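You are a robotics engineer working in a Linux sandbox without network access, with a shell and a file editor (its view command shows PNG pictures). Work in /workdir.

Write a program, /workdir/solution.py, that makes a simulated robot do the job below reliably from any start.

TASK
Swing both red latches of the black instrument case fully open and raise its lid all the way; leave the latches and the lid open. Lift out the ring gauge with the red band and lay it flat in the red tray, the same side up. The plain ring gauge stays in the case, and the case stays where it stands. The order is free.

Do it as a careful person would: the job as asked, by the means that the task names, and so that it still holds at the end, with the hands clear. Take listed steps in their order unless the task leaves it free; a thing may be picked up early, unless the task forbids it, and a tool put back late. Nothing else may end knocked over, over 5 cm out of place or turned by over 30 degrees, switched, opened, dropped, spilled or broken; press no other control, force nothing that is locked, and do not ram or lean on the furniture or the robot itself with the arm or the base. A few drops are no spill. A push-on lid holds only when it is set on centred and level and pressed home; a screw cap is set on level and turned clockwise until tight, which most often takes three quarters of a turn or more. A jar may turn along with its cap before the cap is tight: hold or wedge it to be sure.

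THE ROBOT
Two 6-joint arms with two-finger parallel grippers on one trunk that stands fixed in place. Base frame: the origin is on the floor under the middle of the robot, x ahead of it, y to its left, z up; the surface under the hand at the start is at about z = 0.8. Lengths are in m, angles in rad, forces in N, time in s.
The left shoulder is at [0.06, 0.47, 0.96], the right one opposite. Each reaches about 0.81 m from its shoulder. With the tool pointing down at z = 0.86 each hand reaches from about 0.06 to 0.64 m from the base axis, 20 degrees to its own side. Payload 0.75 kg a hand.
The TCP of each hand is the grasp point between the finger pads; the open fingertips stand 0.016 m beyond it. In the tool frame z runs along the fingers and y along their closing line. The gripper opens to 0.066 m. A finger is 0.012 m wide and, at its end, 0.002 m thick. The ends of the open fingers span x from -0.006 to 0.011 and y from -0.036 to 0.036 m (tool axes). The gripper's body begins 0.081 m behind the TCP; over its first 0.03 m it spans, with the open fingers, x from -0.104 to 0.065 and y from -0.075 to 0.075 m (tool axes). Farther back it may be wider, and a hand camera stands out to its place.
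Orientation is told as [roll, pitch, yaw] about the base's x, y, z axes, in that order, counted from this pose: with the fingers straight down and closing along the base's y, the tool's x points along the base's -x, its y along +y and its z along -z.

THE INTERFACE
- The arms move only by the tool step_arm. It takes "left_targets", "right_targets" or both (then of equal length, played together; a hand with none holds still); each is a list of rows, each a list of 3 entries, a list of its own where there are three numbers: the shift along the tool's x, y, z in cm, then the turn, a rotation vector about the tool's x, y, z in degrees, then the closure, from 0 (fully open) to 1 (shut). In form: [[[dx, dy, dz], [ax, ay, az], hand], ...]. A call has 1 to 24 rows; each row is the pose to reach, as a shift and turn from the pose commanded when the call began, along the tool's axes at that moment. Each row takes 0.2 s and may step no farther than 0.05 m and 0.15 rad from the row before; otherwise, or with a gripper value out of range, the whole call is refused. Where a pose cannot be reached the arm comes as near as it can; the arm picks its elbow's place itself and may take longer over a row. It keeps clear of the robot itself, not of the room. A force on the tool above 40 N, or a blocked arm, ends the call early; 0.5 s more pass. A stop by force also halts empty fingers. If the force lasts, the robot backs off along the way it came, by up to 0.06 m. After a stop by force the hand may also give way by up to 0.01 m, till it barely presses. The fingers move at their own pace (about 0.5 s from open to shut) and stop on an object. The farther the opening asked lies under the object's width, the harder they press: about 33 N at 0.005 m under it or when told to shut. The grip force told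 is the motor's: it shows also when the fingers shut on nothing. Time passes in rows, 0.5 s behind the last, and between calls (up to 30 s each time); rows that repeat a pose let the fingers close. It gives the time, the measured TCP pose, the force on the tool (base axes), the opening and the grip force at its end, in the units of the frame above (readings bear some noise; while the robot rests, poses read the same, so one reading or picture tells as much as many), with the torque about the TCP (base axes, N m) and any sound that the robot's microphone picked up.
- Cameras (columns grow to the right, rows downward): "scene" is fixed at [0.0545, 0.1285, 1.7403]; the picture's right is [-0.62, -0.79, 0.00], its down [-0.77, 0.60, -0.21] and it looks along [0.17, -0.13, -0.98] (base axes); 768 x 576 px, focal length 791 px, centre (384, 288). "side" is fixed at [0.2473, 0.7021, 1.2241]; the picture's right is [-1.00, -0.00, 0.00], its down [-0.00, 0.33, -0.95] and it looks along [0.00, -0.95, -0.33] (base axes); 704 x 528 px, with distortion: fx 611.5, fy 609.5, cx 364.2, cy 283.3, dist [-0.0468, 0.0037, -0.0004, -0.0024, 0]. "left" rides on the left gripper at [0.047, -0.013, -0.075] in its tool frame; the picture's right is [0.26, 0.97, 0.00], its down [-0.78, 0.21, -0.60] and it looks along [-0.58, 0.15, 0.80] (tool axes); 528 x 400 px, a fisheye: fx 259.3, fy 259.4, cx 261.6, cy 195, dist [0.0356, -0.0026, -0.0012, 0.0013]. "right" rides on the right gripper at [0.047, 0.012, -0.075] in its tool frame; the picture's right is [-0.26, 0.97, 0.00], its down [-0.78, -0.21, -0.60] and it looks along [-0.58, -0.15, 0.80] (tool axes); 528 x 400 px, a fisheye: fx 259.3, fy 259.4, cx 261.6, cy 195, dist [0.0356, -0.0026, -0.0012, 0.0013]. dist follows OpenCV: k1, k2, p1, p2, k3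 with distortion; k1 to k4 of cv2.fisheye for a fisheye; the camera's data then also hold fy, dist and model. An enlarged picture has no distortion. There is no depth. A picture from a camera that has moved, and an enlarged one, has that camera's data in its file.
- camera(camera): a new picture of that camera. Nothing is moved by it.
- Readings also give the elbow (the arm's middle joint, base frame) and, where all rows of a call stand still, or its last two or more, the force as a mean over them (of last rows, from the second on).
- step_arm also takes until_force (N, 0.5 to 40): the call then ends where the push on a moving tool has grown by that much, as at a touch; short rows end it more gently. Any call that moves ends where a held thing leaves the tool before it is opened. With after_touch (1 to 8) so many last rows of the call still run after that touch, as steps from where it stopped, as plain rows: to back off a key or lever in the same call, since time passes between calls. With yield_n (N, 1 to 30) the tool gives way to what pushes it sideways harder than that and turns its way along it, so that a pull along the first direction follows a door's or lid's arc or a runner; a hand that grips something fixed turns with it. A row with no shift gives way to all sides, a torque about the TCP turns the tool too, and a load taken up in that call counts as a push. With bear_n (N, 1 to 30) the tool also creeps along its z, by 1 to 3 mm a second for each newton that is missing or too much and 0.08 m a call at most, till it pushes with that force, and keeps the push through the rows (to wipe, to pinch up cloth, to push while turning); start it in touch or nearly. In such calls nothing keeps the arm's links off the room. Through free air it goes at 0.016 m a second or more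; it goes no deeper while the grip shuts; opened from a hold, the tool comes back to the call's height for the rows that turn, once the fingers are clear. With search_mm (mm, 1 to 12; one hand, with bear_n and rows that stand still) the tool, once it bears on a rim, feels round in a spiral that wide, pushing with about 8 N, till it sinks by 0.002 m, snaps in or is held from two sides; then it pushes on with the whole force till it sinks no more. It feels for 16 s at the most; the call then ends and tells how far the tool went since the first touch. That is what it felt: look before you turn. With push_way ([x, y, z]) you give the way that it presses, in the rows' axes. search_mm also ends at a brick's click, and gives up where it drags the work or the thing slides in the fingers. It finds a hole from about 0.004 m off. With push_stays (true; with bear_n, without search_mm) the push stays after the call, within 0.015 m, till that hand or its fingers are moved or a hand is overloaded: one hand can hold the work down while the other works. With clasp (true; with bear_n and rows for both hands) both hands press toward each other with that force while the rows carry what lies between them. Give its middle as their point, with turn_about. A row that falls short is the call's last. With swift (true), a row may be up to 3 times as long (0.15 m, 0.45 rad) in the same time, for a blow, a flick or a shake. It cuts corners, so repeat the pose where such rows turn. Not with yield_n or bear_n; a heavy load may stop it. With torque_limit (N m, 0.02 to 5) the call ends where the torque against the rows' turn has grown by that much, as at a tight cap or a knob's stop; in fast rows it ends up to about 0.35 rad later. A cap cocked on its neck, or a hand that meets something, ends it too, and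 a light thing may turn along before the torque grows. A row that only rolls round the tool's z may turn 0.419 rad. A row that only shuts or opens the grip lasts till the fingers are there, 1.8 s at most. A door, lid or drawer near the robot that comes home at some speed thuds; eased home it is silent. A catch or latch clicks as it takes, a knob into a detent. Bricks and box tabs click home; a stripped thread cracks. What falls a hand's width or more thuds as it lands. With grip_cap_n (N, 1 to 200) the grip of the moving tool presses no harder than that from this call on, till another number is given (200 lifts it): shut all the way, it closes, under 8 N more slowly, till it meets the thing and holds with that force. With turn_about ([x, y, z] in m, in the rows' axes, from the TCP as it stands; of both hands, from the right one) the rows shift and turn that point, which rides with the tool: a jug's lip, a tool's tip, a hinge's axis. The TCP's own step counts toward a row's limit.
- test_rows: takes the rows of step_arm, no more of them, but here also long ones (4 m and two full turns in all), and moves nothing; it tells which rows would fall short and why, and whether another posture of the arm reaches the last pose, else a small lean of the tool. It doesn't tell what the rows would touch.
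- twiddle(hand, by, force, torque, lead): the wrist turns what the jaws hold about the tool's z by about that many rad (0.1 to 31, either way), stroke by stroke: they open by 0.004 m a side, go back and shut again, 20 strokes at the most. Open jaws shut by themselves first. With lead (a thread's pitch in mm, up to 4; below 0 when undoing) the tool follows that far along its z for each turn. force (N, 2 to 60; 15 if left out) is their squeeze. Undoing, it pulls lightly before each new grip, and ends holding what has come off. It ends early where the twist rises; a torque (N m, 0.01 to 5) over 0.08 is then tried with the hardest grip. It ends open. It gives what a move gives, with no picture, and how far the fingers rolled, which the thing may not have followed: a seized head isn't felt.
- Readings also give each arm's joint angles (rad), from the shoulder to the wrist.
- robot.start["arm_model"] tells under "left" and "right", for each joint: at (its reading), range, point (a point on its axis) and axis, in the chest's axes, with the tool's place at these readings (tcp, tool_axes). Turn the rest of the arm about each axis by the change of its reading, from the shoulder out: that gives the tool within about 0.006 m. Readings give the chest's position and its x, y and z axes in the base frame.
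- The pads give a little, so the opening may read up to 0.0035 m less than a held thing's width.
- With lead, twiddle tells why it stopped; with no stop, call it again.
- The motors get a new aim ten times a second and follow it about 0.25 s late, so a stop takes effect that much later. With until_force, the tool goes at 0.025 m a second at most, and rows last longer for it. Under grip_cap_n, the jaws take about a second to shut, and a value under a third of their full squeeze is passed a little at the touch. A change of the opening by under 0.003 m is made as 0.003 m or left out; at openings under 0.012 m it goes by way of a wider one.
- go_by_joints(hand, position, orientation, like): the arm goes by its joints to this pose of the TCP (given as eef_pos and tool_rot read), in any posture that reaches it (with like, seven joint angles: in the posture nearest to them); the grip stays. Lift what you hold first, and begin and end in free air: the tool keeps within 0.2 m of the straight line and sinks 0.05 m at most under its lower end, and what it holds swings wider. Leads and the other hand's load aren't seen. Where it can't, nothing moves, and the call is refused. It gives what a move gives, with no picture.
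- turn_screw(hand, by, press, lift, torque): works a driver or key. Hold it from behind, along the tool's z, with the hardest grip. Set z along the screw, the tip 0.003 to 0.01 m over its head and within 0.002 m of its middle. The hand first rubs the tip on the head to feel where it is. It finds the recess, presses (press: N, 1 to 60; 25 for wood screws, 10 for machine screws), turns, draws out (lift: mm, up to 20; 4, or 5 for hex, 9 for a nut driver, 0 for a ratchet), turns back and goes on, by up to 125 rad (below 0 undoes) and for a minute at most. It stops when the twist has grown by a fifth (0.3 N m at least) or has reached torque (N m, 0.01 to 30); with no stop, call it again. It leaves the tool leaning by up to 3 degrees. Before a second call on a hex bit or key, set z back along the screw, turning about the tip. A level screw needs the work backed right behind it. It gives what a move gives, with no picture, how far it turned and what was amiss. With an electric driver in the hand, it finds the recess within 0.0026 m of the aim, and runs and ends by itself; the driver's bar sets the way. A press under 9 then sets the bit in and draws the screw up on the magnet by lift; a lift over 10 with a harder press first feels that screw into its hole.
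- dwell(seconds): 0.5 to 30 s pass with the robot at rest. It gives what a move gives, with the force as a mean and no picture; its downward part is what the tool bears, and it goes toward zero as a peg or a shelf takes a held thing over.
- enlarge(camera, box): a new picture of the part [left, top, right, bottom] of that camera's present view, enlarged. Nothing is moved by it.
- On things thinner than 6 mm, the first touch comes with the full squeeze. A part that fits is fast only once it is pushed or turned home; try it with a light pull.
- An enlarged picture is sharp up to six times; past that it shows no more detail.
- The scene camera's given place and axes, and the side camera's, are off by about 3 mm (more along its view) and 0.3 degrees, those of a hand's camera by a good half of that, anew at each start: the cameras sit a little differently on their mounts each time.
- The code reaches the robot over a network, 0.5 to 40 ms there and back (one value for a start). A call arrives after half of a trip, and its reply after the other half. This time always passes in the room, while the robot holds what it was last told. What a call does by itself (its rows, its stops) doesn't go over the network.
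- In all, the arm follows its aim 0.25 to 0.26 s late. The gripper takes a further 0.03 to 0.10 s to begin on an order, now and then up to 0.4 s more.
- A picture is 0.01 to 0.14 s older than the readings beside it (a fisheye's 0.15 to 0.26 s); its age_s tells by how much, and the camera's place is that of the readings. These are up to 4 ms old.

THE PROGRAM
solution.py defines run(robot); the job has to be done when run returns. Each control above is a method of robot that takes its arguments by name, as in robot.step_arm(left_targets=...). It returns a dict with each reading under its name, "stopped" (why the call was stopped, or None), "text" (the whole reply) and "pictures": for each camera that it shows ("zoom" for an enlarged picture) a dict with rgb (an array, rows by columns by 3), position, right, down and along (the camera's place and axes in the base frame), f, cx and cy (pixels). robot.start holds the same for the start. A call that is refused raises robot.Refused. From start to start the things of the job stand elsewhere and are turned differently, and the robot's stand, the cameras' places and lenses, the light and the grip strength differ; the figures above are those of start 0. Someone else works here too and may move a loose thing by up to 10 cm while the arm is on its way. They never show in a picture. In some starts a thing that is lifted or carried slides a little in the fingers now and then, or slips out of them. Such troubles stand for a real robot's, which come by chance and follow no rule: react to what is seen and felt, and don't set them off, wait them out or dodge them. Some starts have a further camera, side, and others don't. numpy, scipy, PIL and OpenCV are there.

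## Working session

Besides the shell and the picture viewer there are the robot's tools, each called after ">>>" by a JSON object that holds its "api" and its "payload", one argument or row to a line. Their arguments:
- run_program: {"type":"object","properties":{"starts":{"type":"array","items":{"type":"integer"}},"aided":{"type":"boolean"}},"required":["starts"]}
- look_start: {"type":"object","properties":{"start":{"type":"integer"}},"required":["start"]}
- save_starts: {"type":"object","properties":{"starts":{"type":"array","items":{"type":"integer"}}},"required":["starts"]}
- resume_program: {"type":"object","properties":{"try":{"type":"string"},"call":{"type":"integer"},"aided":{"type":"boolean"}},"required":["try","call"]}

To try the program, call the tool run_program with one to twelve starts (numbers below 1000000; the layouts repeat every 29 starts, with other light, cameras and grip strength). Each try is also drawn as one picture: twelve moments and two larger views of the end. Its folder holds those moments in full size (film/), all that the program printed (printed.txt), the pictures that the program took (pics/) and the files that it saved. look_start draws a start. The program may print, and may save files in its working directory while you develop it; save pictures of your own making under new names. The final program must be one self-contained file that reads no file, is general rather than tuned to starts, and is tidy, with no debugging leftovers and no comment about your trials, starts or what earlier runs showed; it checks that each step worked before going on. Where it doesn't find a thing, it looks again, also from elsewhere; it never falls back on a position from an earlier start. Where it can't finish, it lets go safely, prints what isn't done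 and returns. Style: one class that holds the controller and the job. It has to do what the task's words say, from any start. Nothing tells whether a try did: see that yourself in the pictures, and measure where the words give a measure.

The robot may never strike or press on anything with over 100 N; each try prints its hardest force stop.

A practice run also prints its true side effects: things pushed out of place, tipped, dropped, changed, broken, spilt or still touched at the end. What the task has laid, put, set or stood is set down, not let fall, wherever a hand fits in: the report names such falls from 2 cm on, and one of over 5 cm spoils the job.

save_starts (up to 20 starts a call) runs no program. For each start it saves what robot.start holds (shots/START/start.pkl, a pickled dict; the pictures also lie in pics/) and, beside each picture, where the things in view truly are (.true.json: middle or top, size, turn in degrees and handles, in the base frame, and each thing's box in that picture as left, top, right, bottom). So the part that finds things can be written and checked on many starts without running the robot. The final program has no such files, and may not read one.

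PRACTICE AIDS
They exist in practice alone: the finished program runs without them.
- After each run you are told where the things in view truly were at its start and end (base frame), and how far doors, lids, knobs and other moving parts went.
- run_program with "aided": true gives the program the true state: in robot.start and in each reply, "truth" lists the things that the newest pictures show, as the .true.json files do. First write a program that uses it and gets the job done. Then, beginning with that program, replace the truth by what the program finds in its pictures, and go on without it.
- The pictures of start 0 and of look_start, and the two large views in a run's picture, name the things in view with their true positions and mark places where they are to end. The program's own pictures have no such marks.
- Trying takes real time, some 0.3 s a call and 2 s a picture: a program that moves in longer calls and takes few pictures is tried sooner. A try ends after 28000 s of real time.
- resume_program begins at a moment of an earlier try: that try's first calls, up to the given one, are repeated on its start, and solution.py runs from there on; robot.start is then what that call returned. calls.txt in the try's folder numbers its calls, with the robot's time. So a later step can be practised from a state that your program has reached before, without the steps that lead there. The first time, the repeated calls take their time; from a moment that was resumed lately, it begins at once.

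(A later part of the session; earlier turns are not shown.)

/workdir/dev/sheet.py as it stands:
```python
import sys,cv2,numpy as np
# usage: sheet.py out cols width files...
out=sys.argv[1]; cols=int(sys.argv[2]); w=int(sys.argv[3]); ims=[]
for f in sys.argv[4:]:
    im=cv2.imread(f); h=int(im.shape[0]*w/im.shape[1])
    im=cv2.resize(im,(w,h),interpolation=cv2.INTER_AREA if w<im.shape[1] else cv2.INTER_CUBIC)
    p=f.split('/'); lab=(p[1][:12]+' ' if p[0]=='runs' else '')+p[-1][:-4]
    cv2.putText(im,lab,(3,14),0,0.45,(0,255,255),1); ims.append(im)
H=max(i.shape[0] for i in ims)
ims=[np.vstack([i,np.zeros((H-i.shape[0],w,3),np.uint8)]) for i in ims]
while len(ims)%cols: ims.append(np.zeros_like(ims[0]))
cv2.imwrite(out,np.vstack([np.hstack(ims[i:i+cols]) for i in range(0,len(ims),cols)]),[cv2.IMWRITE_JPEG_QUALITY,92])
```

```bash
cd /workdir && sed -n 620,900p solution.py
```

```text
    def pry_latch(self, side, height):
        """Slide a fingertip into the slot behind the latch and twist it there, as one would a coin."""
        if not (self.go(side, *self.beside(side, [-2, 36, height]), 1, 0.015) and self.sight_latch(side, side)):
            return
        self.closure[side] = 0.72
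        if self.go(side, *self.beside(side, [0, 23, height]), 3, 0.01):
            self.latch_touched[side] = True
            slide = [self.beside(side, [1, y, height]) for y in np.linspace(20, 6, 6)]
            twist = [self.beside(side, [min(angle / 8 - 0.8, 3.5), 11, height - 7.6], HEEL, angle)
                     for angle in range(0, 55, 4)]
            if self.play(side, slide):
                self.play(side, twist)
            self.doubt_case(0.002, 0.7)
        self.move(side, *self.beside(side, [-2, 36, height + 10]), 0.01)

    def sweep_latch(self, side):
        """Take the loose latch down to its stop with a fingertip on its inner face."""
        self.closure[side] = 0.4
        if self.go(side, *self.beside(side, [-2, 28, 16]), 2, 0.015):
            self.play(side, [self.beside(side, spot) for spot in (
                [-2, 20, 16], [-2, 13, 15], [-2, 7, 15], [-2, 6, 15], [-5, 6, 14], [-8, 6, 13], [-11, 6, 12],
                [-14, 6, 11], [-16, 6, 9], [-18, 5, 7], [-19, 4, 4], [-19, 3, 1])])
            self.doubt_case(0.002, 0.7)
        self.shift(side, self.case_axes() @ [0, 0.026 * SIDE[side], 0.016], 0.012)

    def open_latch(self, side):
        heights = itertools.cycle((15, 17, 13))
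        swept = False
        for _ in range(9):
            if not self.watch_latch(side):
                self.find_case()
            elif self.latch_angle[side] < 7:
                self.pry_latch(side, next(heights))
            elif self.latch_angle[side] < LATCH_OPEN - 2.5 or not swept:
                self.sweep_latch(side)
                swept = True
            else:
                self.undone.remove(f"the {side} latch")
                return
        if self.latch_angle[side] < LATCH_OPEN / 2:
            raise RuntimeError(f"the {side} latch does not open")

    # ------------------------------------------------------------------ the lid

    def before_latch(self, hand, spot, lean):
        """A pose facing the case, with the fingertips at a spot given in mm from that hand's latch pivot."""
        axes = self.tool(lean, self.case_yaw)
        return self.pivot(hand) + self.case_axes() @ spot * MM - axes @ NOSE, axes

    def hover_latch(self, hand, spot, lean, closure=0.0):
        self.closure[hand] = closure
        self.go(hand, *self.before_latch(hand, spot, lean))
        return self.sight_latch(hand, hand)

    def pinch_keeper(self, hand):
        """Close the fingers on both sides of the keeper, the lid's lug behind that hand's latch."""
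        if not (self.hover_latch(hand, [-15, 0, 65], 10) and self.hover_latch(hand, [-15, 0, 65], 45)
                and self.hover_latch(hand, [-5, 0, 37], 45, 0.25)):
            return False
        reached = self.go(hand, *self.before_latch(hand, [3.5, 0, 23], 45), 3, 0.015)
        self.doubt_case(0.004, 1.5)
        return reached and abs(self.grip(hand, 1.0) - KEEPER_WIDTH) < 4 * MM

    def lift_lid(self, hand):
        """Lift the lid part of the way by its keeper; its hinge then holds it."""
        held = (self.pinch_keeper(hand)
                and self.swing(hand, self.on_case(HINGE), 38, 3)
                and self.width(hand) > KEEPER_WIDTH - 4 * MM)
        self.grip(hand, 0.0)
        self.shift(hand, self.case_axes() @ [-0.05, 0, 0.01])
        return held

    def lid_angle(self, point):
        """How far the lid is open if its inner face passes through the point."""
        local = self.case_axes().T @ (point - self.on_case(HINGE))
        return np.degrees(np.arctan2(local[2], -local[0]))

    def push_lid(self, hand, start, end):
        """Push the lid on from inside with the shut fingertips, and tell where these got to."""
        hinge = self.on_case(HINGE + [0, SIDE[hand] * 0.055, 0])
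        axes = self.tool(72, self.case_yaw)

        def spot(angle, radius=0.16, gap=0.0):
            return hinge + self.case_axes(angle) @ [-radius, 0, -gap] - axes @ NOSE, axes

        self.closure[hand] = 0.97
        if start < 60:
            self.go(hand, *spot(start, 0.215, 0.025))
            self.move(hand, *spot(start, 0.16, 0.025), 0.015)
        else:
            self.go(hand, *spot(start, 0.16, 0.025))
        self.play(hand, [spot(angle) for angle in (*np.arange(start - 5, end - 7, 3), *np.linspace(end - 6, end, 7))])
        position, axes = self.pose(hand)
        self.shift(hand, self.case_axes() @ [-0.06, 0, 0], 0.025)
        return position + axes @ NOSE

    def raise_lid(self):
        """Open the lid in stages, measuring the case after each: a lid that meets something shifts it."""
        hand = self.nearer_hand(self.case_origin)
        self.park(self.other(hand))
        self.park(hand)
        for _ in range(3):
            if self.lift_lid(hand):
                break
            self.find_case()
        else:
            raise RuntimeError("the lid could not be lifted")
        angle, goal, stand = 34, LID_OPEN - 13, self.case_origin
        for _ in range(7):
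            tip = self.push_lid(hand, angle, goal)
            shortfall = np.clip(goal - self.lid_angle(tip), 0, 8)
            self.doubt_case(0.015, 5)
            if not self.hover_latch(hand, [-20, 0, 65], 35):
                self.find_case()
                self.hover_latch(hand, [-20, 0, 65], 35)
            angle, before = self.lid_angle(tip), angle
            if angle > LID_OPEN - 1.2 or LID_OPEN - 4 < angle < before + 1:
                self.undone.remove("the lid")
                return
            if np.linalg.norm(self.case_origin - stand) > 0.03:
                break
            goal = min(angle + 7, LID_OPEN + 0.5) + shortfall
        if angle < 80:
            raise RuntimeError("the lid does not open far enough")

    # ------------------------------------------------------------------ seeing the ring and the tray

    def thin_red(self, view):
        """Where the picture shows thin red lines."""
        excess, _ = self.redness(view)
        size = int(view["f"] / 16) | 1
        thin = cv2.morphologyEx(excess, cv2.MORPH_TOPHAT, cv2.getStructuringElement(cv2.MORPH_ELLIPSE, (size, size)))
        least = np.maximum.reduce([0.5 * excess, 0.2 * view["rgb"][..., 0], 0.5 * cv2.dilate(thin, np.ones((7, 7)))])
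        return (np.minimum(thin, excess) > least) & (thin > 18)

    def fit_ring(self, view):
        """Middle and axis of the ring whose red band the picture shows, or None."""
        lines = self.thin_red(view)
        return self.fit_flat_ring(view, lines) or self.fit_leaning_ring(view, lines)

    def fit_flat_ring(self, view, lines):
        """Let the lines vote for the middles of level circles, and try the best of these."""
        eye, rays = view["position"], self.rays(view, np.argwhere(lines)[:, ::-1])
        rays = rays[rays[:, 2] < -0.3]
        if len(rays) < 40:
            return None
        flat = (eye + rays * (BAND_Z - eye[2]) / rays[:, 2:])[:, :2]
        cells = np.unique(np.round(flat / 0.002), axis=0) * 0.002
        ways = np.arctan2(*(cells - eye[:2]).T[::-1])[:, None] + np.linspace(-1.4, 1.4, 29)
        xs, ys = eye[:2, None] + np.arange(-0.45, 0.45, 0.003)
        inner, middle, outer = (np.histogram2d((cells[:, :1] + radius * np.cos(ways)).ravel(),
                                               (cells[:, 1:] + radius * np.sin(ways)).ravel(), (xs, ys))[0]
                                for radius in BAND_RADIUS + np.array([-0.008, 0, 0.008]))
        votes = cv2.GaussianBlur(middle - 0.7 * (inner + outer), (0, 0), 1)
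        for _ in range(6):
            row, column = np.unravel_index(np.argmax(votes), votes.shape)
            cv2.circle(votes, (int(column), int(row)), 7, 0, -1)
            guess = np.array([xs[row] + 0.0015, ys[column] + 0.0015, BAND_Z])
            near = rays[np.linalg.norm(flat - guess[:2], axis=1) < BAND_RADIUS + 0.014]
            ring = self.fit_band(eye, near[::len(near) // 600 + 1], guess) if len(near) >= 40 else None
            if ring is not None:
                return ring
        return None

    def fit_band(self, eye, rays, guess):
        """The circle through the rays, if they follow a long enough arc of it on the camera's side."""
        distance = np.linalg.norm(eye - guess)

        def misses(x):
            frame = self.turn("xy", x[3:])
            start, ways = (eye - guess - x[:3] * MM) @ frame, rays @ frame
            hits = start[:2] - ways[:, :2] * start[2] / ways[:, 2:]
            radius = np.linalg.norm(hits, axis=1)
            outward = np.sum(hits * ways[:, :2], axis=1) / radius
            bearing = np.angle((hits @ [1, 1j]) / (start[:2] @ [1, 1j]), deg=True)
            scale = abs(ways[:, 2]) / np.hypot(ways[:, 2], outward) * ways[:, 2] / start[2] * -distance
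            return (radius - BAND_RADIUS) / MM * scale, bearing

        def residuals(x):
            return np.r_[misses(x)[0] / 1.5, x[2:] / [4, 3, 3] * np.sqrt(len(rays)) / 70]

        fit = least_squares(residuals, np.zeros(5), loss="soft_l1", bounds=(-40, 40)).x
        miss, bearing = misses(fit)
        good = (abs(miss) < 2.2) & (abs(bearing) < 110)
        arc = 10 * np.count_nonzero(np.histogram(bearing[good], 22, (-110, 110))[0] > len(rays) / 150)
        if good.mean() < 0.75 or arc < 100 or abs(fit[2]) > 30 or np.hypot(*fit[3:]) > 16:
            return None
        return guess + fit[:3] * MM, self.turn("xy", fit[3:])[:, 2]

    @staticmethod
    def droop(axis):
        """How much farther below its middle a ring with this axis reaches than a level one."""
        return RING_RADIUS * np.hypot(*axis[:2]) + RING_HEIGHT / 2 * (abs(axis[2]) - 1)

    def visible_band(self, view, middle, tilt, heading):
        """Points along the part of a ring's band that faces the camera, and the ring's axis."""
        frame = self.turn("yz", [tilt, heading])
        eye = (view["position"] - middle) @ frame[:, :2] @ [1, 1j]
        angles = np.angle(eye) + np.arccos(min(BAND_RADIUS / abs(eye), 0.9)) * np.linspace(-1, 1, 25)
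        return middle + BAND_RADIUS * np.c_[np.cos(angles), np.sin(angles)] @ frame[:, :2].T, frame[:, 2]

    @staticmethod
    def longest_lines(lines):
        """The largest separate lines of a mask: first as they are, then joined across the gaps that glare leaves."""
        for gap in (7, 45):
            joined = cv2.dilate(lines.astype(np.uint8), np.ones((gap, gap)))
            _, labels, stats, _ = cv2.connectedComponentsWithStats(joined)
            for label in np.argsort(-stats[1:, 4])[:6] + 1:
                yield lines & (labels == label)

    def fit_leaning_ring(self, view, lines):
        """Try each line of the band's length and colour as the band of a ring that leans or stands on edge."""
        red = self.redness(view)[1]
        for line in self.longest_lines(lines):
            pixels = np.argwhere(line)[:, ::-1]
            flat = self.on_level(view, pixels, WALL_Z)[:, :2]
            chord = np.linalg.svd(flat - flat.mean(0), full_matrices=False)[2][0]
            if len(pixels) >= 60 and 0.04 < np.ptp(flat @ chord) < 0.11 and red[line].mean() > 0.5:
                ring = self.fit_leaning_band(view, red, pixels[::len(pixels) // 150 + 1], flat.mean(0), chord)
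                if ring is not None:
                    return ring
        return None

    def fit_leaning_band(self, view, red, pixels, place, chord):
        """The tilted ring, resting on its lower edge, whose band runs along the pixels with no red beside it."""
        scale = (np.r_[place, WALL_Z] - view["position"]) @ view["along"] / view["f"] / MM

        def middle(x):
            return np.r_[place, BAND_Z + self.droop(self.turn("y", x[3])[:, 2])] + x[:3] * MM

        def misses(x):
            line = self.project(view, self.visible_band(view, middle(x), *x[3:])[0]) @ [1, 1j]
            offsets, ways = (pixels @ [1, 1j])[:, None] - line[:-1], np.diff(line)
            across = abs(offsets - np.clip((offsets / ways).real, 0, 1) * ways).min(1)
            return scale * across, scale * abs(offsets - ways / 2).min(0)

        def residuals(x):
            across, bare = misses(x)
            return np.r_[across / 1.5, np.maximum(bare - 1, 0) / 2, np.full(4, x[2] / 6)]

        heading = np.degrees(np.arctan2(chord[0], -chord[1]))
        fit = min((least_squares(residuals, [0, 0, 0, tilt, heading], loss="cauchy", max_nfev=30)
                   for tilt in (-70, -35, 35, 70)), key=lambda fit: fit.cost).x
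        across, bare = misses(fit)
        band, axis = self.visible_band(view, middle(fit), *fit[3:])
        flanks = self.project(view, np.vstack([band + 6 * MM * axis, band - 6 * MM * axis]))
        beside = map_coordinates(red, flanks.T[::-1], order=0).mean()
        if np.mean(across < 2.2) < 0.9 or np.mean(bare < 2.5) < 0.7 or beside > 0.2 or abs(fit[2]) > 14:
            return None
        return middle(fit), axis

    def upper_side(self, middle, axis):
        """The way that the ring's upper face looks; a ring on edge has tipped away from the case's wall."""
        if abs(axis[2]) > 0.98:
            return UP
        if abs(axis[2]) > 0.2:
            return axis * np.sign(axis[2])
        return max(axis, -axis, key=lambda way: abs(self.beyond_case(middle + 5 * MM * way)))

    def shows_disc(self, view):
        """Whether a ring lies flat in the tray: it then shows as a round hole of its size in the red."""
        fine = cv2.resize(self.redness(view)[0], None, fx=3, fy=3) > 28
        contours, links = cv2.findContours(fine.astype(np.uint8), cv2.RETR_CCOMP, cv2.CHAIN_APPROX_NONE)
        for index, contour in enumerate(contours):
            if links[0, index, 3] >= 0 and len(contour) > 200:
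                rim = self.on_level(view, (contour[:, 0] - 1) / 3, BAND_Z + 0.007)[:, :2]
                middle = np.linalg.lstsq(np.c_[2 * rim, np.ones(len(rim))], (rim ** 2).sum(1), rcond=None)[0][:2]
                radii = np.linalg.norm(rim - middle, axis=1)
                if abs(radii.mean() - RING_RADIUS) < 3 * MM and radii.std() < 1.2 * MM:
                    return True
        return False

    @staticmethod
    def beyond_box(points, middle, yaw, size):
        """How far points lie outside a rectangle on the bench; below zero inside it."""
        local = ((points[..., 0] - middle[0]) + 1j * (points[..., 1] - middle[1])) * np.exp(-1j * np.radians(yaw))
        return np.maximum(abs(local.real) - size[0] / 2, abs(local.imag) - size[1] / 2)

    def beyond_case(self, points):
        return self.beyond_box(points, self.on_case(CASE_MIDDLE), self.case_yaw, CASE_SIZE)
```

```bash
cd /workdir && sed -n 900,1201p solution.py; cat dev/mk.sh dev/final.sh dev/pr.sh
```

```text
        return self.beyond_box(points, self.on_case(CASE_MIDDLE), self.case_yaw, CASE_SIZE)

    def beyond_tray(self, points):
        return self.beyond_box(points, self.tray, self.tray[2], TRAY_SIZE)

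    def tray_patch(self, view, known):
        """The x and y of the largest red patch in the picture that could be the tray or a part of it, or None."""
        best, most = None, 0
        for outline in self.red_patches(view, 400):
            flat = self.on_level(view, outline, TRAY_RIM_Z)
            middle = (flat.min(0) + flat.max(0)) / 2
            pixels, area = (cv2.contourArea(cv2.convexHull(points[:, :2].astype(np.float32)))
                            for points in (outline, flat))
            if (pixels > most and 0.12 < area / np.prod(TRAY_SIZE) < 2.2 and np.ptp(flat, axis=0).max() < 0.26
                    and np.linalg.norm(middle - self.chest) < 0.9
                    and (known is None or np.linalg.norm((middle - known)[:2]) < 0.18)
                    and min(np.linalg.norm(middle - self.pivot(side)) for side in HANDS) > 0.055):
                best, most = middle[:2], pixels
        return best

    def fit_tray(self, view, known=None):
        """The x, y and yaw of the red tray, or None.

        With its last known place given, a small part of it is enough: the fit then keeps as near to that
        place as it can while covering the red in the picture.
        """
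        guess = self.tray_patch(view, known)
        if guess is None:
            return None
        mask = self.redness(view)[1]
        stride = 2 if view["position"][2] > 1.3 else 5
        pixels = np.argwhere(np.ones_like(mask)[::stride, ::stride]) * stride
        levels = np.array([self.on_level(view, pixels[:, ::-1], z)[:, :2] for z in (TRAY_RIM_Z, BENCH_Z + 0.004)])
        near = np.linalg.norm(levels[0] - guess, axis=1) < 0.17
        levels, red = levels[:, near], mask[tuple(pixels[near].T)]
        weights = np.where(red, -1, 0.3 if known is None else 0) / red.sum()
        origin = np.r_[guess, 0] if known is None else known

        def covered(x, soft=0.004, every=1):
            beyond = self.beyond_box(levels[:, ::every], origin[:2] + x[:2] * MM, origin[2] + x[2], TRAY_SIZE).min(0)
            return np.clip(0.5 - beyond / soft, 0, 1)

        def cost(x, soft=0.004, every=1):
            return every * covered(x, soft, every) @ weights[::every] + (known is not None) * np.linalg.norm(x) / 1500

        grid = np.array(list(itertools.product(range(-48, 49, 12), range(-48, 49, 12), range(-90, 90, 15))), float)
        grid[:, :2] += (guess - origin[:2]) / MM
        starts = [np.zeros(3), *grid[np.argsort([cost(x, 0.012, 7) for x in grid])[:6]]]
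        fit = min((minimize(cost, x, method="Nelder-Mead",
                            options=dict(xatol=0.3, fatol=1e-4, initial_simplex=x + 6 * np.eye(4, 3))) for x in starts),
                  key=lambda fit: fit.fun).x
        inside = covered(fit)
        if inside @ red < (0.6 * inside.sum() if known is None else 0.7 * red.sum()):
            return None
        return origin + fit * [MM, MM, 1]

    def find_tray(self):
        """Locate the tray; gives the picture that shows it."""
        for view in self.lookouts():
            tray = self.fit_tray(view)
            if tray is not None:
                self.tray = tray
                return view
        raise RuntimeError("the red tray was not found")

    def view_place(self, hand, place, lean=25, turn=0, back=0.03, height=0.11, half=150):
        """An enlarged picture of a place on the bench, from so far before and above it."""
        self.park(self.other(hand))
        self.closure[hand] = 0.0
        self.go(hand, *self.at_ring(hand, place, lean, turn, back, height))
        return self.enlarge(hand, self.look(hand), place, half)

    def find_ring(self, likely):
        """Middle and axis of the red-banded ring: looked for at the likely place, then all along its way."""
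        places = [likely[:2], *np.linspace(self.on_case(CASE_MIDDLE)[:2], self.tray[:2], 4)]
        for turn, place in itertools.product((0, -40, 40), places):
            place = np.r_[place, BAND_Z]
            ring = self.fit_ring(self.view_place(self.nearer_hand(place), place, turn=turn))
            if ring is not None:
                return ring[0], self.upper_side(*ring)
        raise RuntimeError("the ring gauge with the red band was not found")

    def ring_in_tray(self, view, left_at):
        """Whether the view shows the ring in the tray; if it was left near there, a hand looks too."""
        place = np.r_[self.tray[:2], BAND_Z]
        return self.shows_disc(view) or (np.linalg.norm(left_at - place) < 0.12
                                         and self.shows_disc(self.view_place(self.nearer_hand(place), place)))

    # ------------------------------------------------------------------ moving the ring

    @staticmethod
    def hand_points():
        """Points along the edges of the open fingers and of the gripper's body, in the tool's axes."""
        fingers = [(x + slope * back, sign * (y + spread * back), 16 - back)
                   for x, slope in ((7.7, 0.25), (-1.6, -0.34)) for y, spread in ((33, 0), (37, 0.27))
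                   for sign in (-1, 1) for back in range(0, 64, 4)]
        body = list(itertools.product(np.linspace(-104, 65, 5), np.linspace(-75, 75, 5), [-81]))
        return np.array(fingers + body) * MM

    def clearance(self, position, axes):
        """How far the open hand stays from the walls of the case and the tray and from the open lid."""
        points = position + self.hand_shape @ axes.T
        gaps = [np.maximum(abs(beyond + 0.002) - 0.002, points[:, 2] - top)
                for beyond, top in ((self.beyond_case(points), WALL_Z), (self.beyond_tray(points), TRAY_RIM_Z))]
        on_lid = (points - self.on_case(HINGE)) @ self.case_axes(LID_OPEN)
        gaps.append((abs(on_lid - [-0.09, 0, 0.05]) - [0.09, 0.12, 0.05]).max(1))
        return np.min(gaps)

    def at_ring(self, hand, middle, lean, turn=0, back=0.0, height=0.0):
        """The pose that has the pads on a ring, or so far before and above; turn is from the arm's own way."""
        heading = self.bearing(hand, middle) + turn
        axes = self.tool(lean, heading)
        return middle + self.turn("z", heading) @ [-back, 0, height + 0.002] - axes @ PAD, axes

    def strain(self, hand, spot, lean, turn=0):
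        """By how many cm the arm stretches beyond its easy reach to hold a ring over the spot."""
        stretch = self.stretch(hand, *self.at_ring(hand, np.r_[spot[:2], CARRY_Z], lean, turn))
        return 100 * max(stretch - EASY_REACH, 0) if stretch < ARM_REACH else np.inf

    def bare_spot(self, view):
        """The bare spot on the way to the tray, clear of all walls, that suits both arms best, or None."""
        grey = cv2.GaussianBlur(view["rgb"].astype(np.float32), (0, 0), 1)
        patch = np.array([(x, y, 0) for x in range(-40, 41, 4) for y in range(-40, 41, 4)]) * MM
        best, least = None, np.inf
        for spot in np.linspace(self.on_case(0.65 * CASE_MIDDLE)[:2], self.tray[:2], 40):
            where = self.project(view, np.r_[spot, BENCH_Z] + patch).T[::-1]
            colours = [map_coordinates(grey[..., channel], where, order=1, mode="nearest") for channel in range(3)]
            stretch = max(self.stretch(hand, *self.at_ring(hand, np.r_[spot, CARRY_Z], 30)) for hand in HANDS)
            cost = 100 * stretch + np.ptp(colours, axis=1).max() / 10 + 20 * (self.beyond_case(spot) < 0)
            if cost < least and min(abs(self.beyond_case(spot)), self.beyond_tray(spot)) > 0.05:
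                best, least = spot, cost
        return best

    @staticmethod
    def levelling(held_axis):
        """The lean at which a ring with this axis in the tool's axes is carried, and the tilt that is left."""
        level = np.degrees(np.arctan2(-held_axis[0], -held_axis[2]))
        return np.clip(level, 10, 40), abs(level - np.clip(level, 10, 40))

    def choose_grasp(self, middle, axis, spare, failed):
        """Hand, lean, turn and approach that keep clear of the walls and suit the ring's tilt, and the goal.

        The ring goes straight to the tray if one arm reaches both; else the other takes over at the spare spot.
        """
        def cost(hand, lean, turn, approach, goal):
            poses = [self.at_ring(hand, middle, lean, turn, *standoff) for standoff in ((0, 0), approach)]
            held_axis = axis @ poses[0][1]
            carrying, tilt = self.levelling(held_axis)
            tight = max(5 - min(self.clearance(*pose) for pose in poses) / MM, 0) ** 2 / 4
            askew = max(abs(held_axis[1]) - 0.08, 0)
            strain = max(self.strain(hand, middle, lean, turn), self.strain(hand, goal, carrying))
            tried = sum(30 / (15 + abs(turn - old_turn)) for old_hand, old_turn in failed if old_hand == hand)
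            return (tight + 60 * askew + strain + tried + abs(turn) / 30 + abs(lean - 30) / 15 + (tilt / 20) ** 2
                    + (approach == FROM_ABOVE) + 4.5 * (goal is spare))

        leans = (15, 25, 30, 35, 40) if axis is UP else range(10, 51, 10)
        goals = [self.tray] + [spare] * bool(spare is not None and np.linalg.norm(spare - middle[:2]) > 0.06)
        ways = itertools.product(HANDS, leans, range(-90, 91, 15), (FROM_BEHIND, FROM_ABOVE), goals)
        best = min(ways, key=lambda way: cost(*way))
        if np.isinf(cost(*best)):
            raise RuntimeError("the ring gauge or the tray is out of reach")
        return best

    def holds_ring(self, hand):
        return abs(self.width(hand) - 2 * RING_RADIUS + 2 * MM) < 4 * MM

    def pads(self, hand):
        position, axes = self.pose(hand)
        return position + axes @ PAD

    def measure_ring(self, hand, middle, lean, turn):
        """The ring's middle as the hand sees it from close by, turned as it will grasp; or None."""
        for slant, back, height in ((lean, 0.022, 0.04), (lean, 0, 0.065), (lean, 0, 0.1), (10, 0, 0.1)):
            ring = self.fit_ring(self.view_place(hand, middle, slant, turn, back, height, 110))
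            if ring is not None:
                return ring[0]
        return None

    def take_ring(self, middle, hand, lean, turn, approach):
        """Measure the ring, slide the open fingers along its sides and close them."""
        for _ in range(3):
            middle, before = self.measure_ring(hand, middle, lean, turn), middle
            if middle is None:
                return False
            if np.linalg.norm(middle - before) < 0.02:
                break
        if (self.go(hand, *self.at_ring(hand, middle, lean, turn, *approach), 3, 0.012) and self.trailing(hand) < 0.006
                and self.move(hand, *self.at_ring(hand, middle, lean, turn), 0.006) and self.trailing(hand) < 0.007):
            self.grip(hand, 1.0)
        return self.holds_ring(hand)

    def carry(self, hand, spot, back=0.0):
        """Bring the held ring over the spot, as level as can be and just above the walls; false if that fails."""
        position, axes = self.at_ring(hand, np.r_[spot[:2], CARRY_Z], self.levelling(self.held_axis)[0], 0, back)
        position[2] += max(self.droop(frame @ self.held_axis) for frame in (axes, self.aim(hand)[1]))
        for _ in range(4):
            rise = position[2] - self.aim(hand)[0][2]
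            if not self.holds_ring(hand):
                break
            if ((abs(rise) < 2 * MM or self.shift(hand, UP * rise, 0.01) and self.settle(hand, 2, 0.005))
                    and self.move(hand, position, axes, 0.014) and self.settle(hand, 1, 0.005)):
                return self.holds_ring(hand)
        return False

    def set_down(self, hand):
        """Lower the ring till it bears; false if it is lost or meets something as high as the tray's rim."""
        droop = self.droop(self.aim(hand)[1] @ self.held_axis)
        for _ in range(3):
            position, axes = self.aim(hand)
            drop = (position + axes @ PAD)[2] - droop - BENCH_Z - 0.01
            if not self.holds_ring(hand) or self.shift(hand, -UP * drop, 0.012):
                break
        return self.holds_ring(hand) and self.pads(hand)[2] - droop < TRAY_RIM_Z + 0.004

    def follow_tray(self, hand):
        """Carry the ring up to the tray and look again, as that may have moved; false if it can't be had."""
        lean = self.levelling(self.held_axis)[0]
        for _ in range(4):
            if np.isinf(self.strain(hand, self.tray, lean)) or not self.carry(hand, self.tray, 0.035):
                return False
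            before = self.tray
            for camera in ("scene", hand):
                tray = self.fit_tray(self.look(camera), self.tray)
                if tray is not None:
                    self.tray = tray
            if np.linalg.norm((self.tray - before)[:2]) < 0.02:
                return self.tray is not before
        return False

    def deliver_ring(self, hand, axis, goal):
        """Set the ring, just gripped with its axis as given, down at the goal or else back where it was."""
        start = self.pads(hand)
        self.load[hand], self.held_axis = RING_WEIGHT, axis @ self.aim(hand)[1]
        clear_of_lid = np.minimum((start[:2] + goal[:2]) / 2, [start[0], np.inf])
        done = self.carry(hand, clear_of_lid)
        if goal is self.tray:
            done, goal = done and self.follow_tray(hand), self.tray
        if not (done and self.carry(hand, goal) and self.set_down(hand)):
            if self.carry(hand, clear_of_lid):
                self.carry(hand, start)
            self.set_down(hand)

    def let_go(self, hand):
        """Take the load off the arm, open the fingers and raise them clear."""
        self.lag[hand] = JOINT_LAG.copy()
        if self.load[hand]:
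            self.load[hand] = 0.0
            self.send(hand, [self.command(hand)])
        if self.closure[hand]:
            self.grip(hand, 0.0)
        self.shift(hand, UP * 0.05)

    def move_ring(self):
        view = self.find_tray()
        place, failed = self.on_case(CASE_MIDDLE), []
        for _ in range(10):
            spare = self.bare_spot(view)
            place, axis = self.find_ring(place)
            hand, lean, turn, approach, goal = self.choose_grasp(place, axis, spare, failed)
            if not self.take_ring(place, hand, lean, turn, approach):
                failed.append((hand, turn))
                self.let_go(hand)
                continue
            self.deliver_ring(hand, axis, goal)
            place, failed = self.pads(hand), []
            self.let_go(hand)
            view = self.find_tray()
            if self.ring_in_tray(view, place):
                self.undone.remove("the ring gauge")
                return
        raise RuntimeError("the ring gauge could not be laid in the tray")

    # ------------------------------------------------------------------ the job

    def withdraw(self, hand):
        """Set down what the hand may still hold, and take it clear of the bench."""
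        if self.load[hand]:
            self.set_down(hand)
            self.let_go(hand)
        self.park(hand)

    def run(self):
        troubles = RuntimeError, ValueError, self.robot.Refused
        try:
            for hand in HANDS:
                self.calibrate(hand, self.robot.start["pictures"][hand])
            self.find_case()
            last = self.nearer_hand(self.case_origin)
            self.open_latch(self.other(last))
            self.open_latch(last)
            self.raise_lid()
            self.move_ring()
        except troubles as trouble:
            print(f"Stopped: {trouble}")
        for hand in HANDS:
            with contextlib.suppress(*troubles):
                self.withdraw(hand)
        print("Not done: " + ", ".join(self.undone) if self.undone else "The job is done.")


def run(robot):
    CaseJob(robot).run()
cd /workdir; cat dev/job.py ${1:+dev/$1.py} dev/harness.py > solution.py; python3 -c "import solution"
cd /workdir; grep -v '^ *self\.last = ' dev/job.py > solution.py; python3 -c "import solution"
awk 'length > 120 {print "long", FNR}' solution.py
python3 - <<'P'
import ast,re
src=open('/workdir/solution.py').read(); t=ast.parse(src)
names=[n.id for a in t.body if isinstance(a,ast.Assign) for tg in a.targets for n in ast.walk(tg) if isinstance(n,ast.Name)]
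print('unused consts',[n for n in names if len(re.findall(r'\b'+n+r'\b',src))<2])
fs=[n.name for n in ast.walk(t) if isinstance(n,ast.FunctionDef)]
print('unused funcs',[n for n in fs if len(re.findall(r'\b'+n+r'\b',src))<2 and n!='__init__'])
for f in ast.walk(t):
    if isinstance(f,ast.FunctionDef):
        st={n.id for n in ast.walk(f) if isinstance(n,ast.Name) and isinstance(n.ctx,ast.Store)}|{a.arg for a in f.args.args}
        ld={n.id for n in ast.walk(f) if isinstance(n,ast.Name) and isinstance(n.ctx,ast.Load)}
        u=st-ld-{'_','self'}
        if u: print('unused locals',f.name,u)
print(len(src.splitlines()),'lines')
P
cat $1/dev.txt | sed 's/, /,/g; s/   \. / /' | cut -c1-200
```

```bash
cd /workdir && for d in runs/028_* runs/030_* runs/031_*; do echo $d $(wc -l < $d/calls.txt) scenes=$(ls $d/pics | grep -c 'scene.png') joints=$(grep -c go_by_joints $d/calls.txt) $(tail -1 $d/calls.txt | cut -d' ' -f2); done; P=runs/031_start82/pics; python3 dev/sheet.py /tmp/s82.png 4 400 $P/126_scene.png $P/138_zoom.png $P/153_scene.png $P/157_zoom.png $P/171_zoom.png $P/175_zoom.png $P/189_zoom.png $P/210_zoom.png $P/233_zoom.png $P/240_zoom.png $P/259_scene.png $P/287_scene.png; sh dev/mk.sh
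```

```text
runs/028_start56 122 scenes=5 joints=4 178.0
runs/028_start57 131 scenes=5 joints=4 187.2
runs/028_start58 125 scenes=5 joints=4 190.1
runs/028_start59 157 scenes=6 joints=5 233.8
runs/028_start60 137 scenes=5 joints=4 201.3
runs/028_start61 140 scenes=5 joints=4 200.8
runs/030_start62 156 scenes=6 joints=4 224.2
runs/030_start63 132 scenes=5 joints=4 189.2
runs/030_start64 143 scenes=5 joints=4 207.0
runs/030_start65 136 scenes=5 joints=4 192.7
runs/030_start66 135 scenes=5 joints=4 190.0
runs/030_start67 140 scenes=5 joints=4 202.9
runs/030_start68 136 scenes=6 joints=4 202.2
runs/030_start69 136 scenes=5 joints=4 207.6
runs/030_start70 130 scenes=5 joints=4 195.1
runs/030_start71 138 scenes=5 joints=4 203.0
runs/030_start72 157 scenes=6 joints=4 235.8
runs/030_start73 136 scenes=5 joints=4 196.5
runs/031_start74 128 scenes=6 joints=4 183.2
runs/031_start75 128 scenes=5 joints=4 187.6
runs/031_start76 130 scenes=5 joints=4 197.2
runs/031_start77 130 scenes=5 joints=4 195.2
runs/031_start78 125 scenes=6 joints=4 185.6
runs/031_start79 155 scenes=6 joints=4 221.3
runs/031_start80 138 scenes=5 joints=4 202.3
runs/031_start81 135 scenes=5 joints=4 197.8
runs/031_start82 252 scenes=7 joints=5 348.8
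runs/031_start83 129 scenes=5 joints=4 178.5
runs/031_start84 143 scenes=5 joints=4 209.1
runs/031_start85 124 scenes=5 joints=4 180.4
```

View /tmp/s82.png

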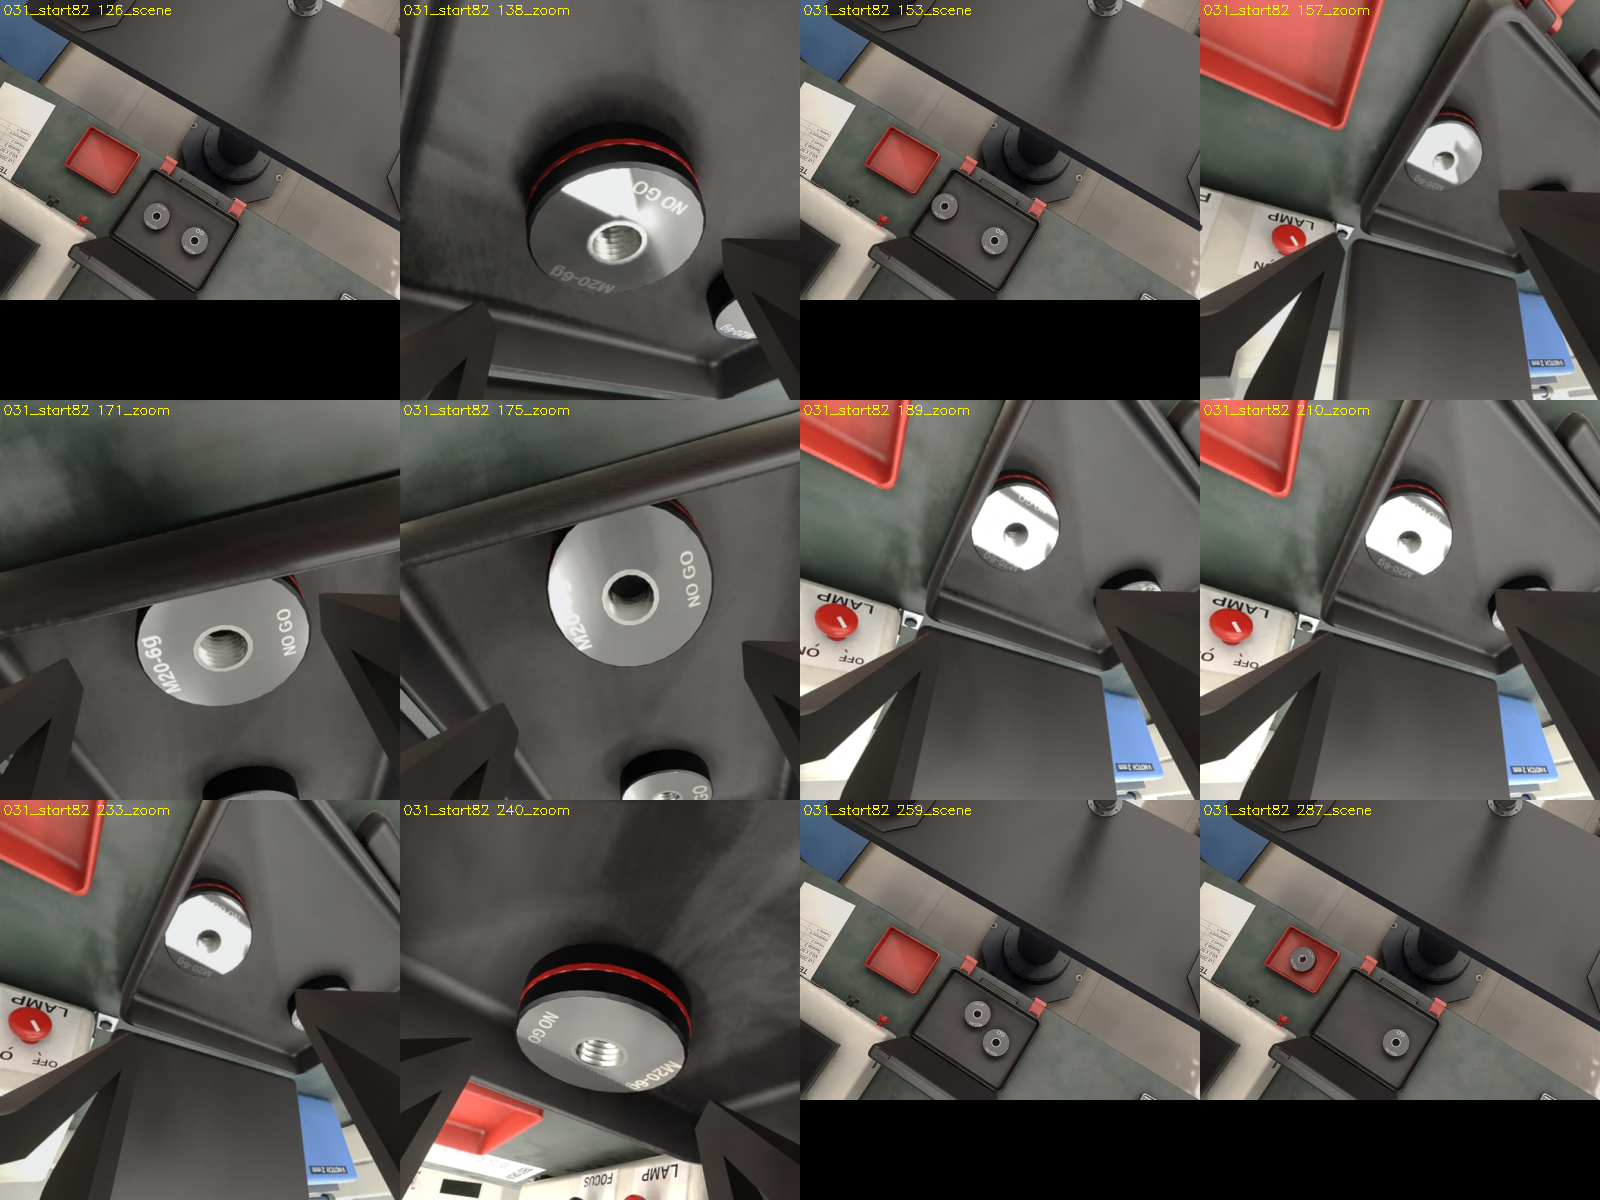

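>>> {"api": "run_program", "payload": {
  "starts": [82,79],
  "aided": true
}}

```text
start 82: the program ran to its end; ended at 202 s after 139 calls; force stops 0; side effects: none; picture: runs/032_start82/film.png
truly, at the start (base frame, m): left case latch middle [0.341, 0.114, 0.836], turned to 0.0 degrees (shut 0.0, open 80.0); right case latch middle [0.341, -0.07, 0.836], turned to 0.0 degrees (shut 0.0, open 80.0); instrument case lid middle [0.44, 0.022, 0.85], turned to -0.0 degrees (shut 0.0, open 100.0); scrap tray middle [0.401, -0.205, 0.812], turned -89.0 degrees; thread ring gauge middle [0.44, 0.072, 0.814], turned -88.0 degrees; instrument case middle [0.433, 0.022, 0.818], turned -90.0 degrees; projector lamp switch middle [0.535, -0.15, 0.86], turned to -0.0 degrees (shut 0.0, open 70.0); projector focus dial middle [0.535, -0.23, 0.86], turned to -0.0 degrees (shut 0.0, open 200.0); notching machine clamp lever middle [0.69, 0.335, 1.023], turned to 0.0 degrees (shut 0.0, open 70.0); plain impact blank middle [0.4, 0.455, 0.809], turned -86.0 degrees; notching machine wheel middle [0.71, 0.154, 0.923], turned to 0.0 degrees (shut 0.0, open 720.0)
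truly, at the end (base frame, m): left case latch middle [0.335, 0.117, 0.817], turned to 80.0 degrees (shut 0.0, open 80.0); right case latch middle [0.333, -0.067, 0.817], turned to 80.0 degrees (shut 0.0, open 80.0); instrument case lid middle [0.566, 0.021, 0.923], turned to 100.0 degrees (shut 0.0, open 100.0); red-banded ring gauge middle [0.399, -0.204, 0.813], turned -99.0 degrees; scrap tray middle [0.4, -0.206, 0.812], turned -88.0 degrees; test order middle [0.46, -0.45, 0.8], its own corners [[0.348, -0.387, 0.801], [0.363, -0.535, 0.8], [0.572, -0.513, 0.8], [0.557, -0.365, 0.8]], 100% lying open; steel specimen tray middle [0.44, 0.5, 0.808], turned -90.0 degrees; projector focus dial middle [0.535, -0.23, 0.86], turned to -0.0 degrees (shut 0.0, open 200.0)
truly, parts that move: left case latch turns from 0 (shut) to 80 (open) degrees: 0 at the start, 0 to 80 on the way, 80 at the end; right case latch turns from 0 (shut) to 80 (open) degrees: 0 at the start, 0 to 80 on the way, 80 at the end; instrument case lid turns from 0 (shut) to 100 (open) degrees: -0 at the start, -0 to 100 on the way, 100 at the end; projector lamp switch turns from 0 (shut) to 70 (open) degrees: -0 at the start, -0 to -0 on the way, -0 at the end; projector focus dial turns from 0 (shut) to 200 (open) degrees: -0 at the start, -0 to -0 on the way, -0 at the end; notching machine clamp lever turns from 0 (shut) to 70 (open) degrees: 0 at the start, 0 to 0 on the way, 0 at the end; notching machine wheel turns from 0 (shut) to 720 (open) degrees: 0 at the start, 0 to 0 on the way, 0 at the end; right window bench top drawer slides from 0 (shut) to 380 (open) mm: 0 at the start, 0 to 0 on the way, 0 at the end
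The job is done.

start 79: the program ran to its end; ended at 224 s after 160 calls; force stops 0; side effects: none; picture: runs/032_start79/film.png
truly, at the start (base frame, m): left case latch middle [0.341, 0.251, 0.836], turned to 0.0 degrees (shut 0.0, open 80.0); right case latch middle [0.341, 0.067, 0.836], turned to 0.0 degrees (shut 0.0, open 80.0); instrument case lid middle [0.44, 0.159, 0.85], turned to -0.0 degrees (shut 0.0, open 100.0); red-banded ring gauge middle [0.44, 0.109, 0.814], turned -88.0 degrees; scrap tray middle [0.421, -0.151, 0.812], turned 24.0 degrees; instrument case middle [0.433, 0.159, 0.818], turned -90.0 degrees; plain impact blank middle [0.4, 0.405, 0.809], turned -86.0 degrees; test order middle [0.46, -0.5, 0.8], its own corners [[0.348, -0.437, 0.801], [0.363, -0.585, 0.8], [0.572, -0.563, 0.8], [0.557, -0.415, 0.8]], 100% lying open; plain impact blank middle [0.44, 0.405, 0.809], turned -87.0 degrees; plain impact blank middle [0.48, 0.405, 0.809], turned -88.0 degrees; notching machine clamp lever middle [0.69, 0.285, 1.023], turned to 0.0 degrees (shut 0.0, open 70.0); steel specimen tray middle [0.44, 0.45, 0.808], turned -90.0 degrees; projector focus dial middle [0.535, -0.28, 0.86], turned to -0.0 degrees (shut 0.0, open 200.0); notching clamp jaw middle [0.699, 0.23, 0.978], slid to 0.0 (shut 0.0, open 0.013); notched impact bar middle [0.4, 0.495, 0.809], turned -89.0 degrees; notched impact bar middle [0.44, 0.495, 0.809], turned -92.0 degrees
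truly, at the end (base frame, m): left case latch middle [0.336, 0.247, 0.817], turned to 80.0 degrees (shut 0.0, open 80.0); right case latch middle [0.338, 0.063, 0.817], turned to 80.0 degrees (shut 0.0, open 80.0); instrument case lid middle [0.569, 0.157, 0.923], turned to 100.0 degrees (shut 0.0, open 100.0); red-banded ring gauge middle [0.416, -0.149, 0.813], turned -108.0 degrees; scrap tray middle [0.421, -0.151, 0.812], turned 24.0 degrees; plain impact blank middle [0.4, 0.405, 0.809], turned -86.0 degrees; notched impact bar middle [0.4, 0.495, 0.809], turned -89.0 degrees; plain impact blank middle [0.44, 0.405, 0.809], turned -87.0 degrees; steel specimen tray middle [0.44, 0.45, 0.808], turned -90.0 degrees; notched impact bar middle [0.44, 0.495, 0.809], turned -92.0 degrees; plain impact blank middle [0.48, 0.405, 0.809], turned -88.0 degrees; test order middle [0.46, -0.5, 0.8], its own corners [[0.348, -0.437, 0.801], [0.363, -0.585, 0.8], [0.572, -0.563, 0.8], [0.557, -0.415, 0.8]], 100% lying open; notched impact bar middle [0.48, 0.495, 0.809], turned -94.0 degrees; projector focus dial middle [0.535, -0.28, 0.86], turned to -0.0 degrees (shut 0.0, open 200.0); thread ring gauge middle [0.449, 0.206, 0.814], turned -88.0 degrees
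truly, parts that move: left case latch turns from 0 (shut) to 80 (open) degrees: 0 at the start, 0 to 80 on the way, 80 at the end; right case latch turns from 0 (shut) to 80 (open) degrees: 0 at the start, 0 to 80 on the way, 80 at the end; instrument case lid turns from 0 (shut) to 100 (open) degrees: -0 at the start, -0 to 100 on the way, 100 at the end; notching machine clamp lever turns from 0 (shut) to 70 (open) degrees: 0 at the start, 0 to 0 on the way, 0 at the end; projector focus dial turns from 0 (shut) to 200 (open) degrees: -0 at the start, -0 to -0 on the way, -0 at the end; notching clamp jaw slides from 0 (shut) to 13 (open) mm: 0 at the start, 0 to 0 on the way, 0 at the end; projector stage wheel turns from -360 (shut) to 360 (open) degrees: 0 at the start, 0 to 0 on the way, 0 at the end; projector lamp switch turns from 0 (shut) to 70 (open) degrees: -0 at the start, -0 to -0 on the way, -0 at the end
The job is done.
```

```bash
cd /workdir && grep -v '^[0-9]*    \.' runs/032_start79/dev.txt | tail -22 | cut -c1-170; cat > solution.py <<'E'
def run(robot):
    s = robot.start
    print(s["stopped"]); print(s["text"][:700])
    print([(t["name"], t.get("centre"), t.get("tilt")) for t in s.get("truth", []) if "ring" in t["name"]])
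E
```

```text
105 lid_angle -> 100.354  | L80(9,-4,0) R80(10,-4,0) lid100.0 ring[0.449,0.106,0.814]t0
108 fit_tray -> [0.421,-0.149,23.956] (0.990,0.940)[[0.421,-0.151,0.812],24.0] | L80(9,-4,0) R80(10,-4,0) lid100.0 ring[0.449,0.106,0.814]t0
111 fit_ring -> ([442.9,105.6,813.9],[-8.1,5.6,1000.0]) (1.000,150,(1.000,-0.700,-0.100,-0.300,-0.500)) | L80(9,-4,0) R80(10,-4,0) lid100.0 ring[0.449,0.106,0.814]t0
111 choose_grasp -> (left,30,0,(0.022,0.012),[415.8,-31.7])  | L80(9,-4,0) R80(10,-4,0) lid100.0 ring[0.449,0.106,0.814]t0
115 fit_ring -> ([442.5,106.2,815.0],[-6.1,3.6,1000.0]) (1.000,160,(-0.700,1.200,1.000,-0.200,-0.300)) | L80(9,-4,0) R80(10,-4,0) lid100.0 ring[0.449,0.106,0.814]t0
120 take_ring left -> True  | L80(9,-4,0) R80(10,-4,0) lid100.0 ring[0.45,0.107,0.814]t0
124 set_down left -> True  | L80(9,-4,0) R80(10,-4,0) lid100.0 ring[0.424,-0.034,0.81]t1
124 deliver_ring left -> None  | L80(9,-4,0) R80(10,-4,0) lid100.0 ring[0.424,-0.034,0.81]t1
130 fit_tray -> [0.421,-0.149,23.854] (0.990,0.940)[[0.421,-0.151,0.812],24.0] | L80(9,-4,0) R80(10,-4,0) lid100.0 ring[0.423,-0.033,0.809]t0
130 shows_disc -> False 0.0 | L80(9,-4,0) R80(10,-4,0) lid100.0 ring[0.423,-0.033,0.809]t0
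134 shows_disc -> False 0.0 | L80(9,-4,0) R80(10,-4,0) lid100.0 ring[0.423,-0.033,0.809]t0
138 fit_ring -> ([398.9,-24.0,808.6],[4.4,-22.8,999.7]) (1.000,130,(1.800,1.200,-5.400,1.300,0.200)) | L80(9,-4,0) R80(10,-4,0) lid100.0 ring[0.423,-0.033,0.809]t0
138 choose_grasp -> (right,30,0,(0.022,0.012),[0.421,-0.149,23.854])  | L80(9,-4,0) R80(10,-4,0) lid100.0 ring[0.423,-0.033,0.809]t0
142 fit_ring -> ([406.7,-26.5,807.6],[22.3,-16.0,999.6]) (1.000,130,(1.600,4.500,-6.400,0.900,1.300)) | L80(9,-4,0) R80(10,-4,0) lid100.0 ring[0.423,-0.033,0.809]t0
147 take_ring right -> True  | L80(9,-4,0) R80(10,-4,0) lid100.0 ring[0.422,-0.031,0.809]t0
151 fit_tray -> [0.423,-0.147,22.766] (0.480,0.920)[[0.421,-0.151,0.812],24.0] | L80(9,-4,0) R80(10,-4,0) lid100.0 ring[0.406,-0.177,0.859]t1
152 fit_tray -> [0.404,-0.148,23.71] (0.430,1.000)[[0.421,-0.151,0.812],24.0] | L80(9,-4,0) R80(10,-4,0) lid100.0 ring[0.406,-0.177,0.859]t1
152 follow_tray right -> True  | L80(9,-4,0) R80(10,-4,0) lid100.0 ring[0.406,-0.177,0.859]t1
154 set_down right -> True  | L80(9,-4,0) R80(10,-4,0) lid100.0 ring[0.416,-0.149,0.813]t1
154 deliver_ring right -> None  | L80(9,-4,0) R80(10,-4,0) lid100.0 ring[0.416,-0.149,0.813]t1
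160 fit_tray -> [0.42,-0.15,24.096] (0.810,0.930)[[0.421,-0.151,0.812],24.0] | L80(9,-4,0) R80(10,-4,0) lid100.0 ring[0.416,-0.149,0.813]t0
160 shows_disc -> True [29.20.2] | L80(9,-4,0) R80(10,-4,0) lid100.0 ring[0.416,-0.149,0.813]t0
```

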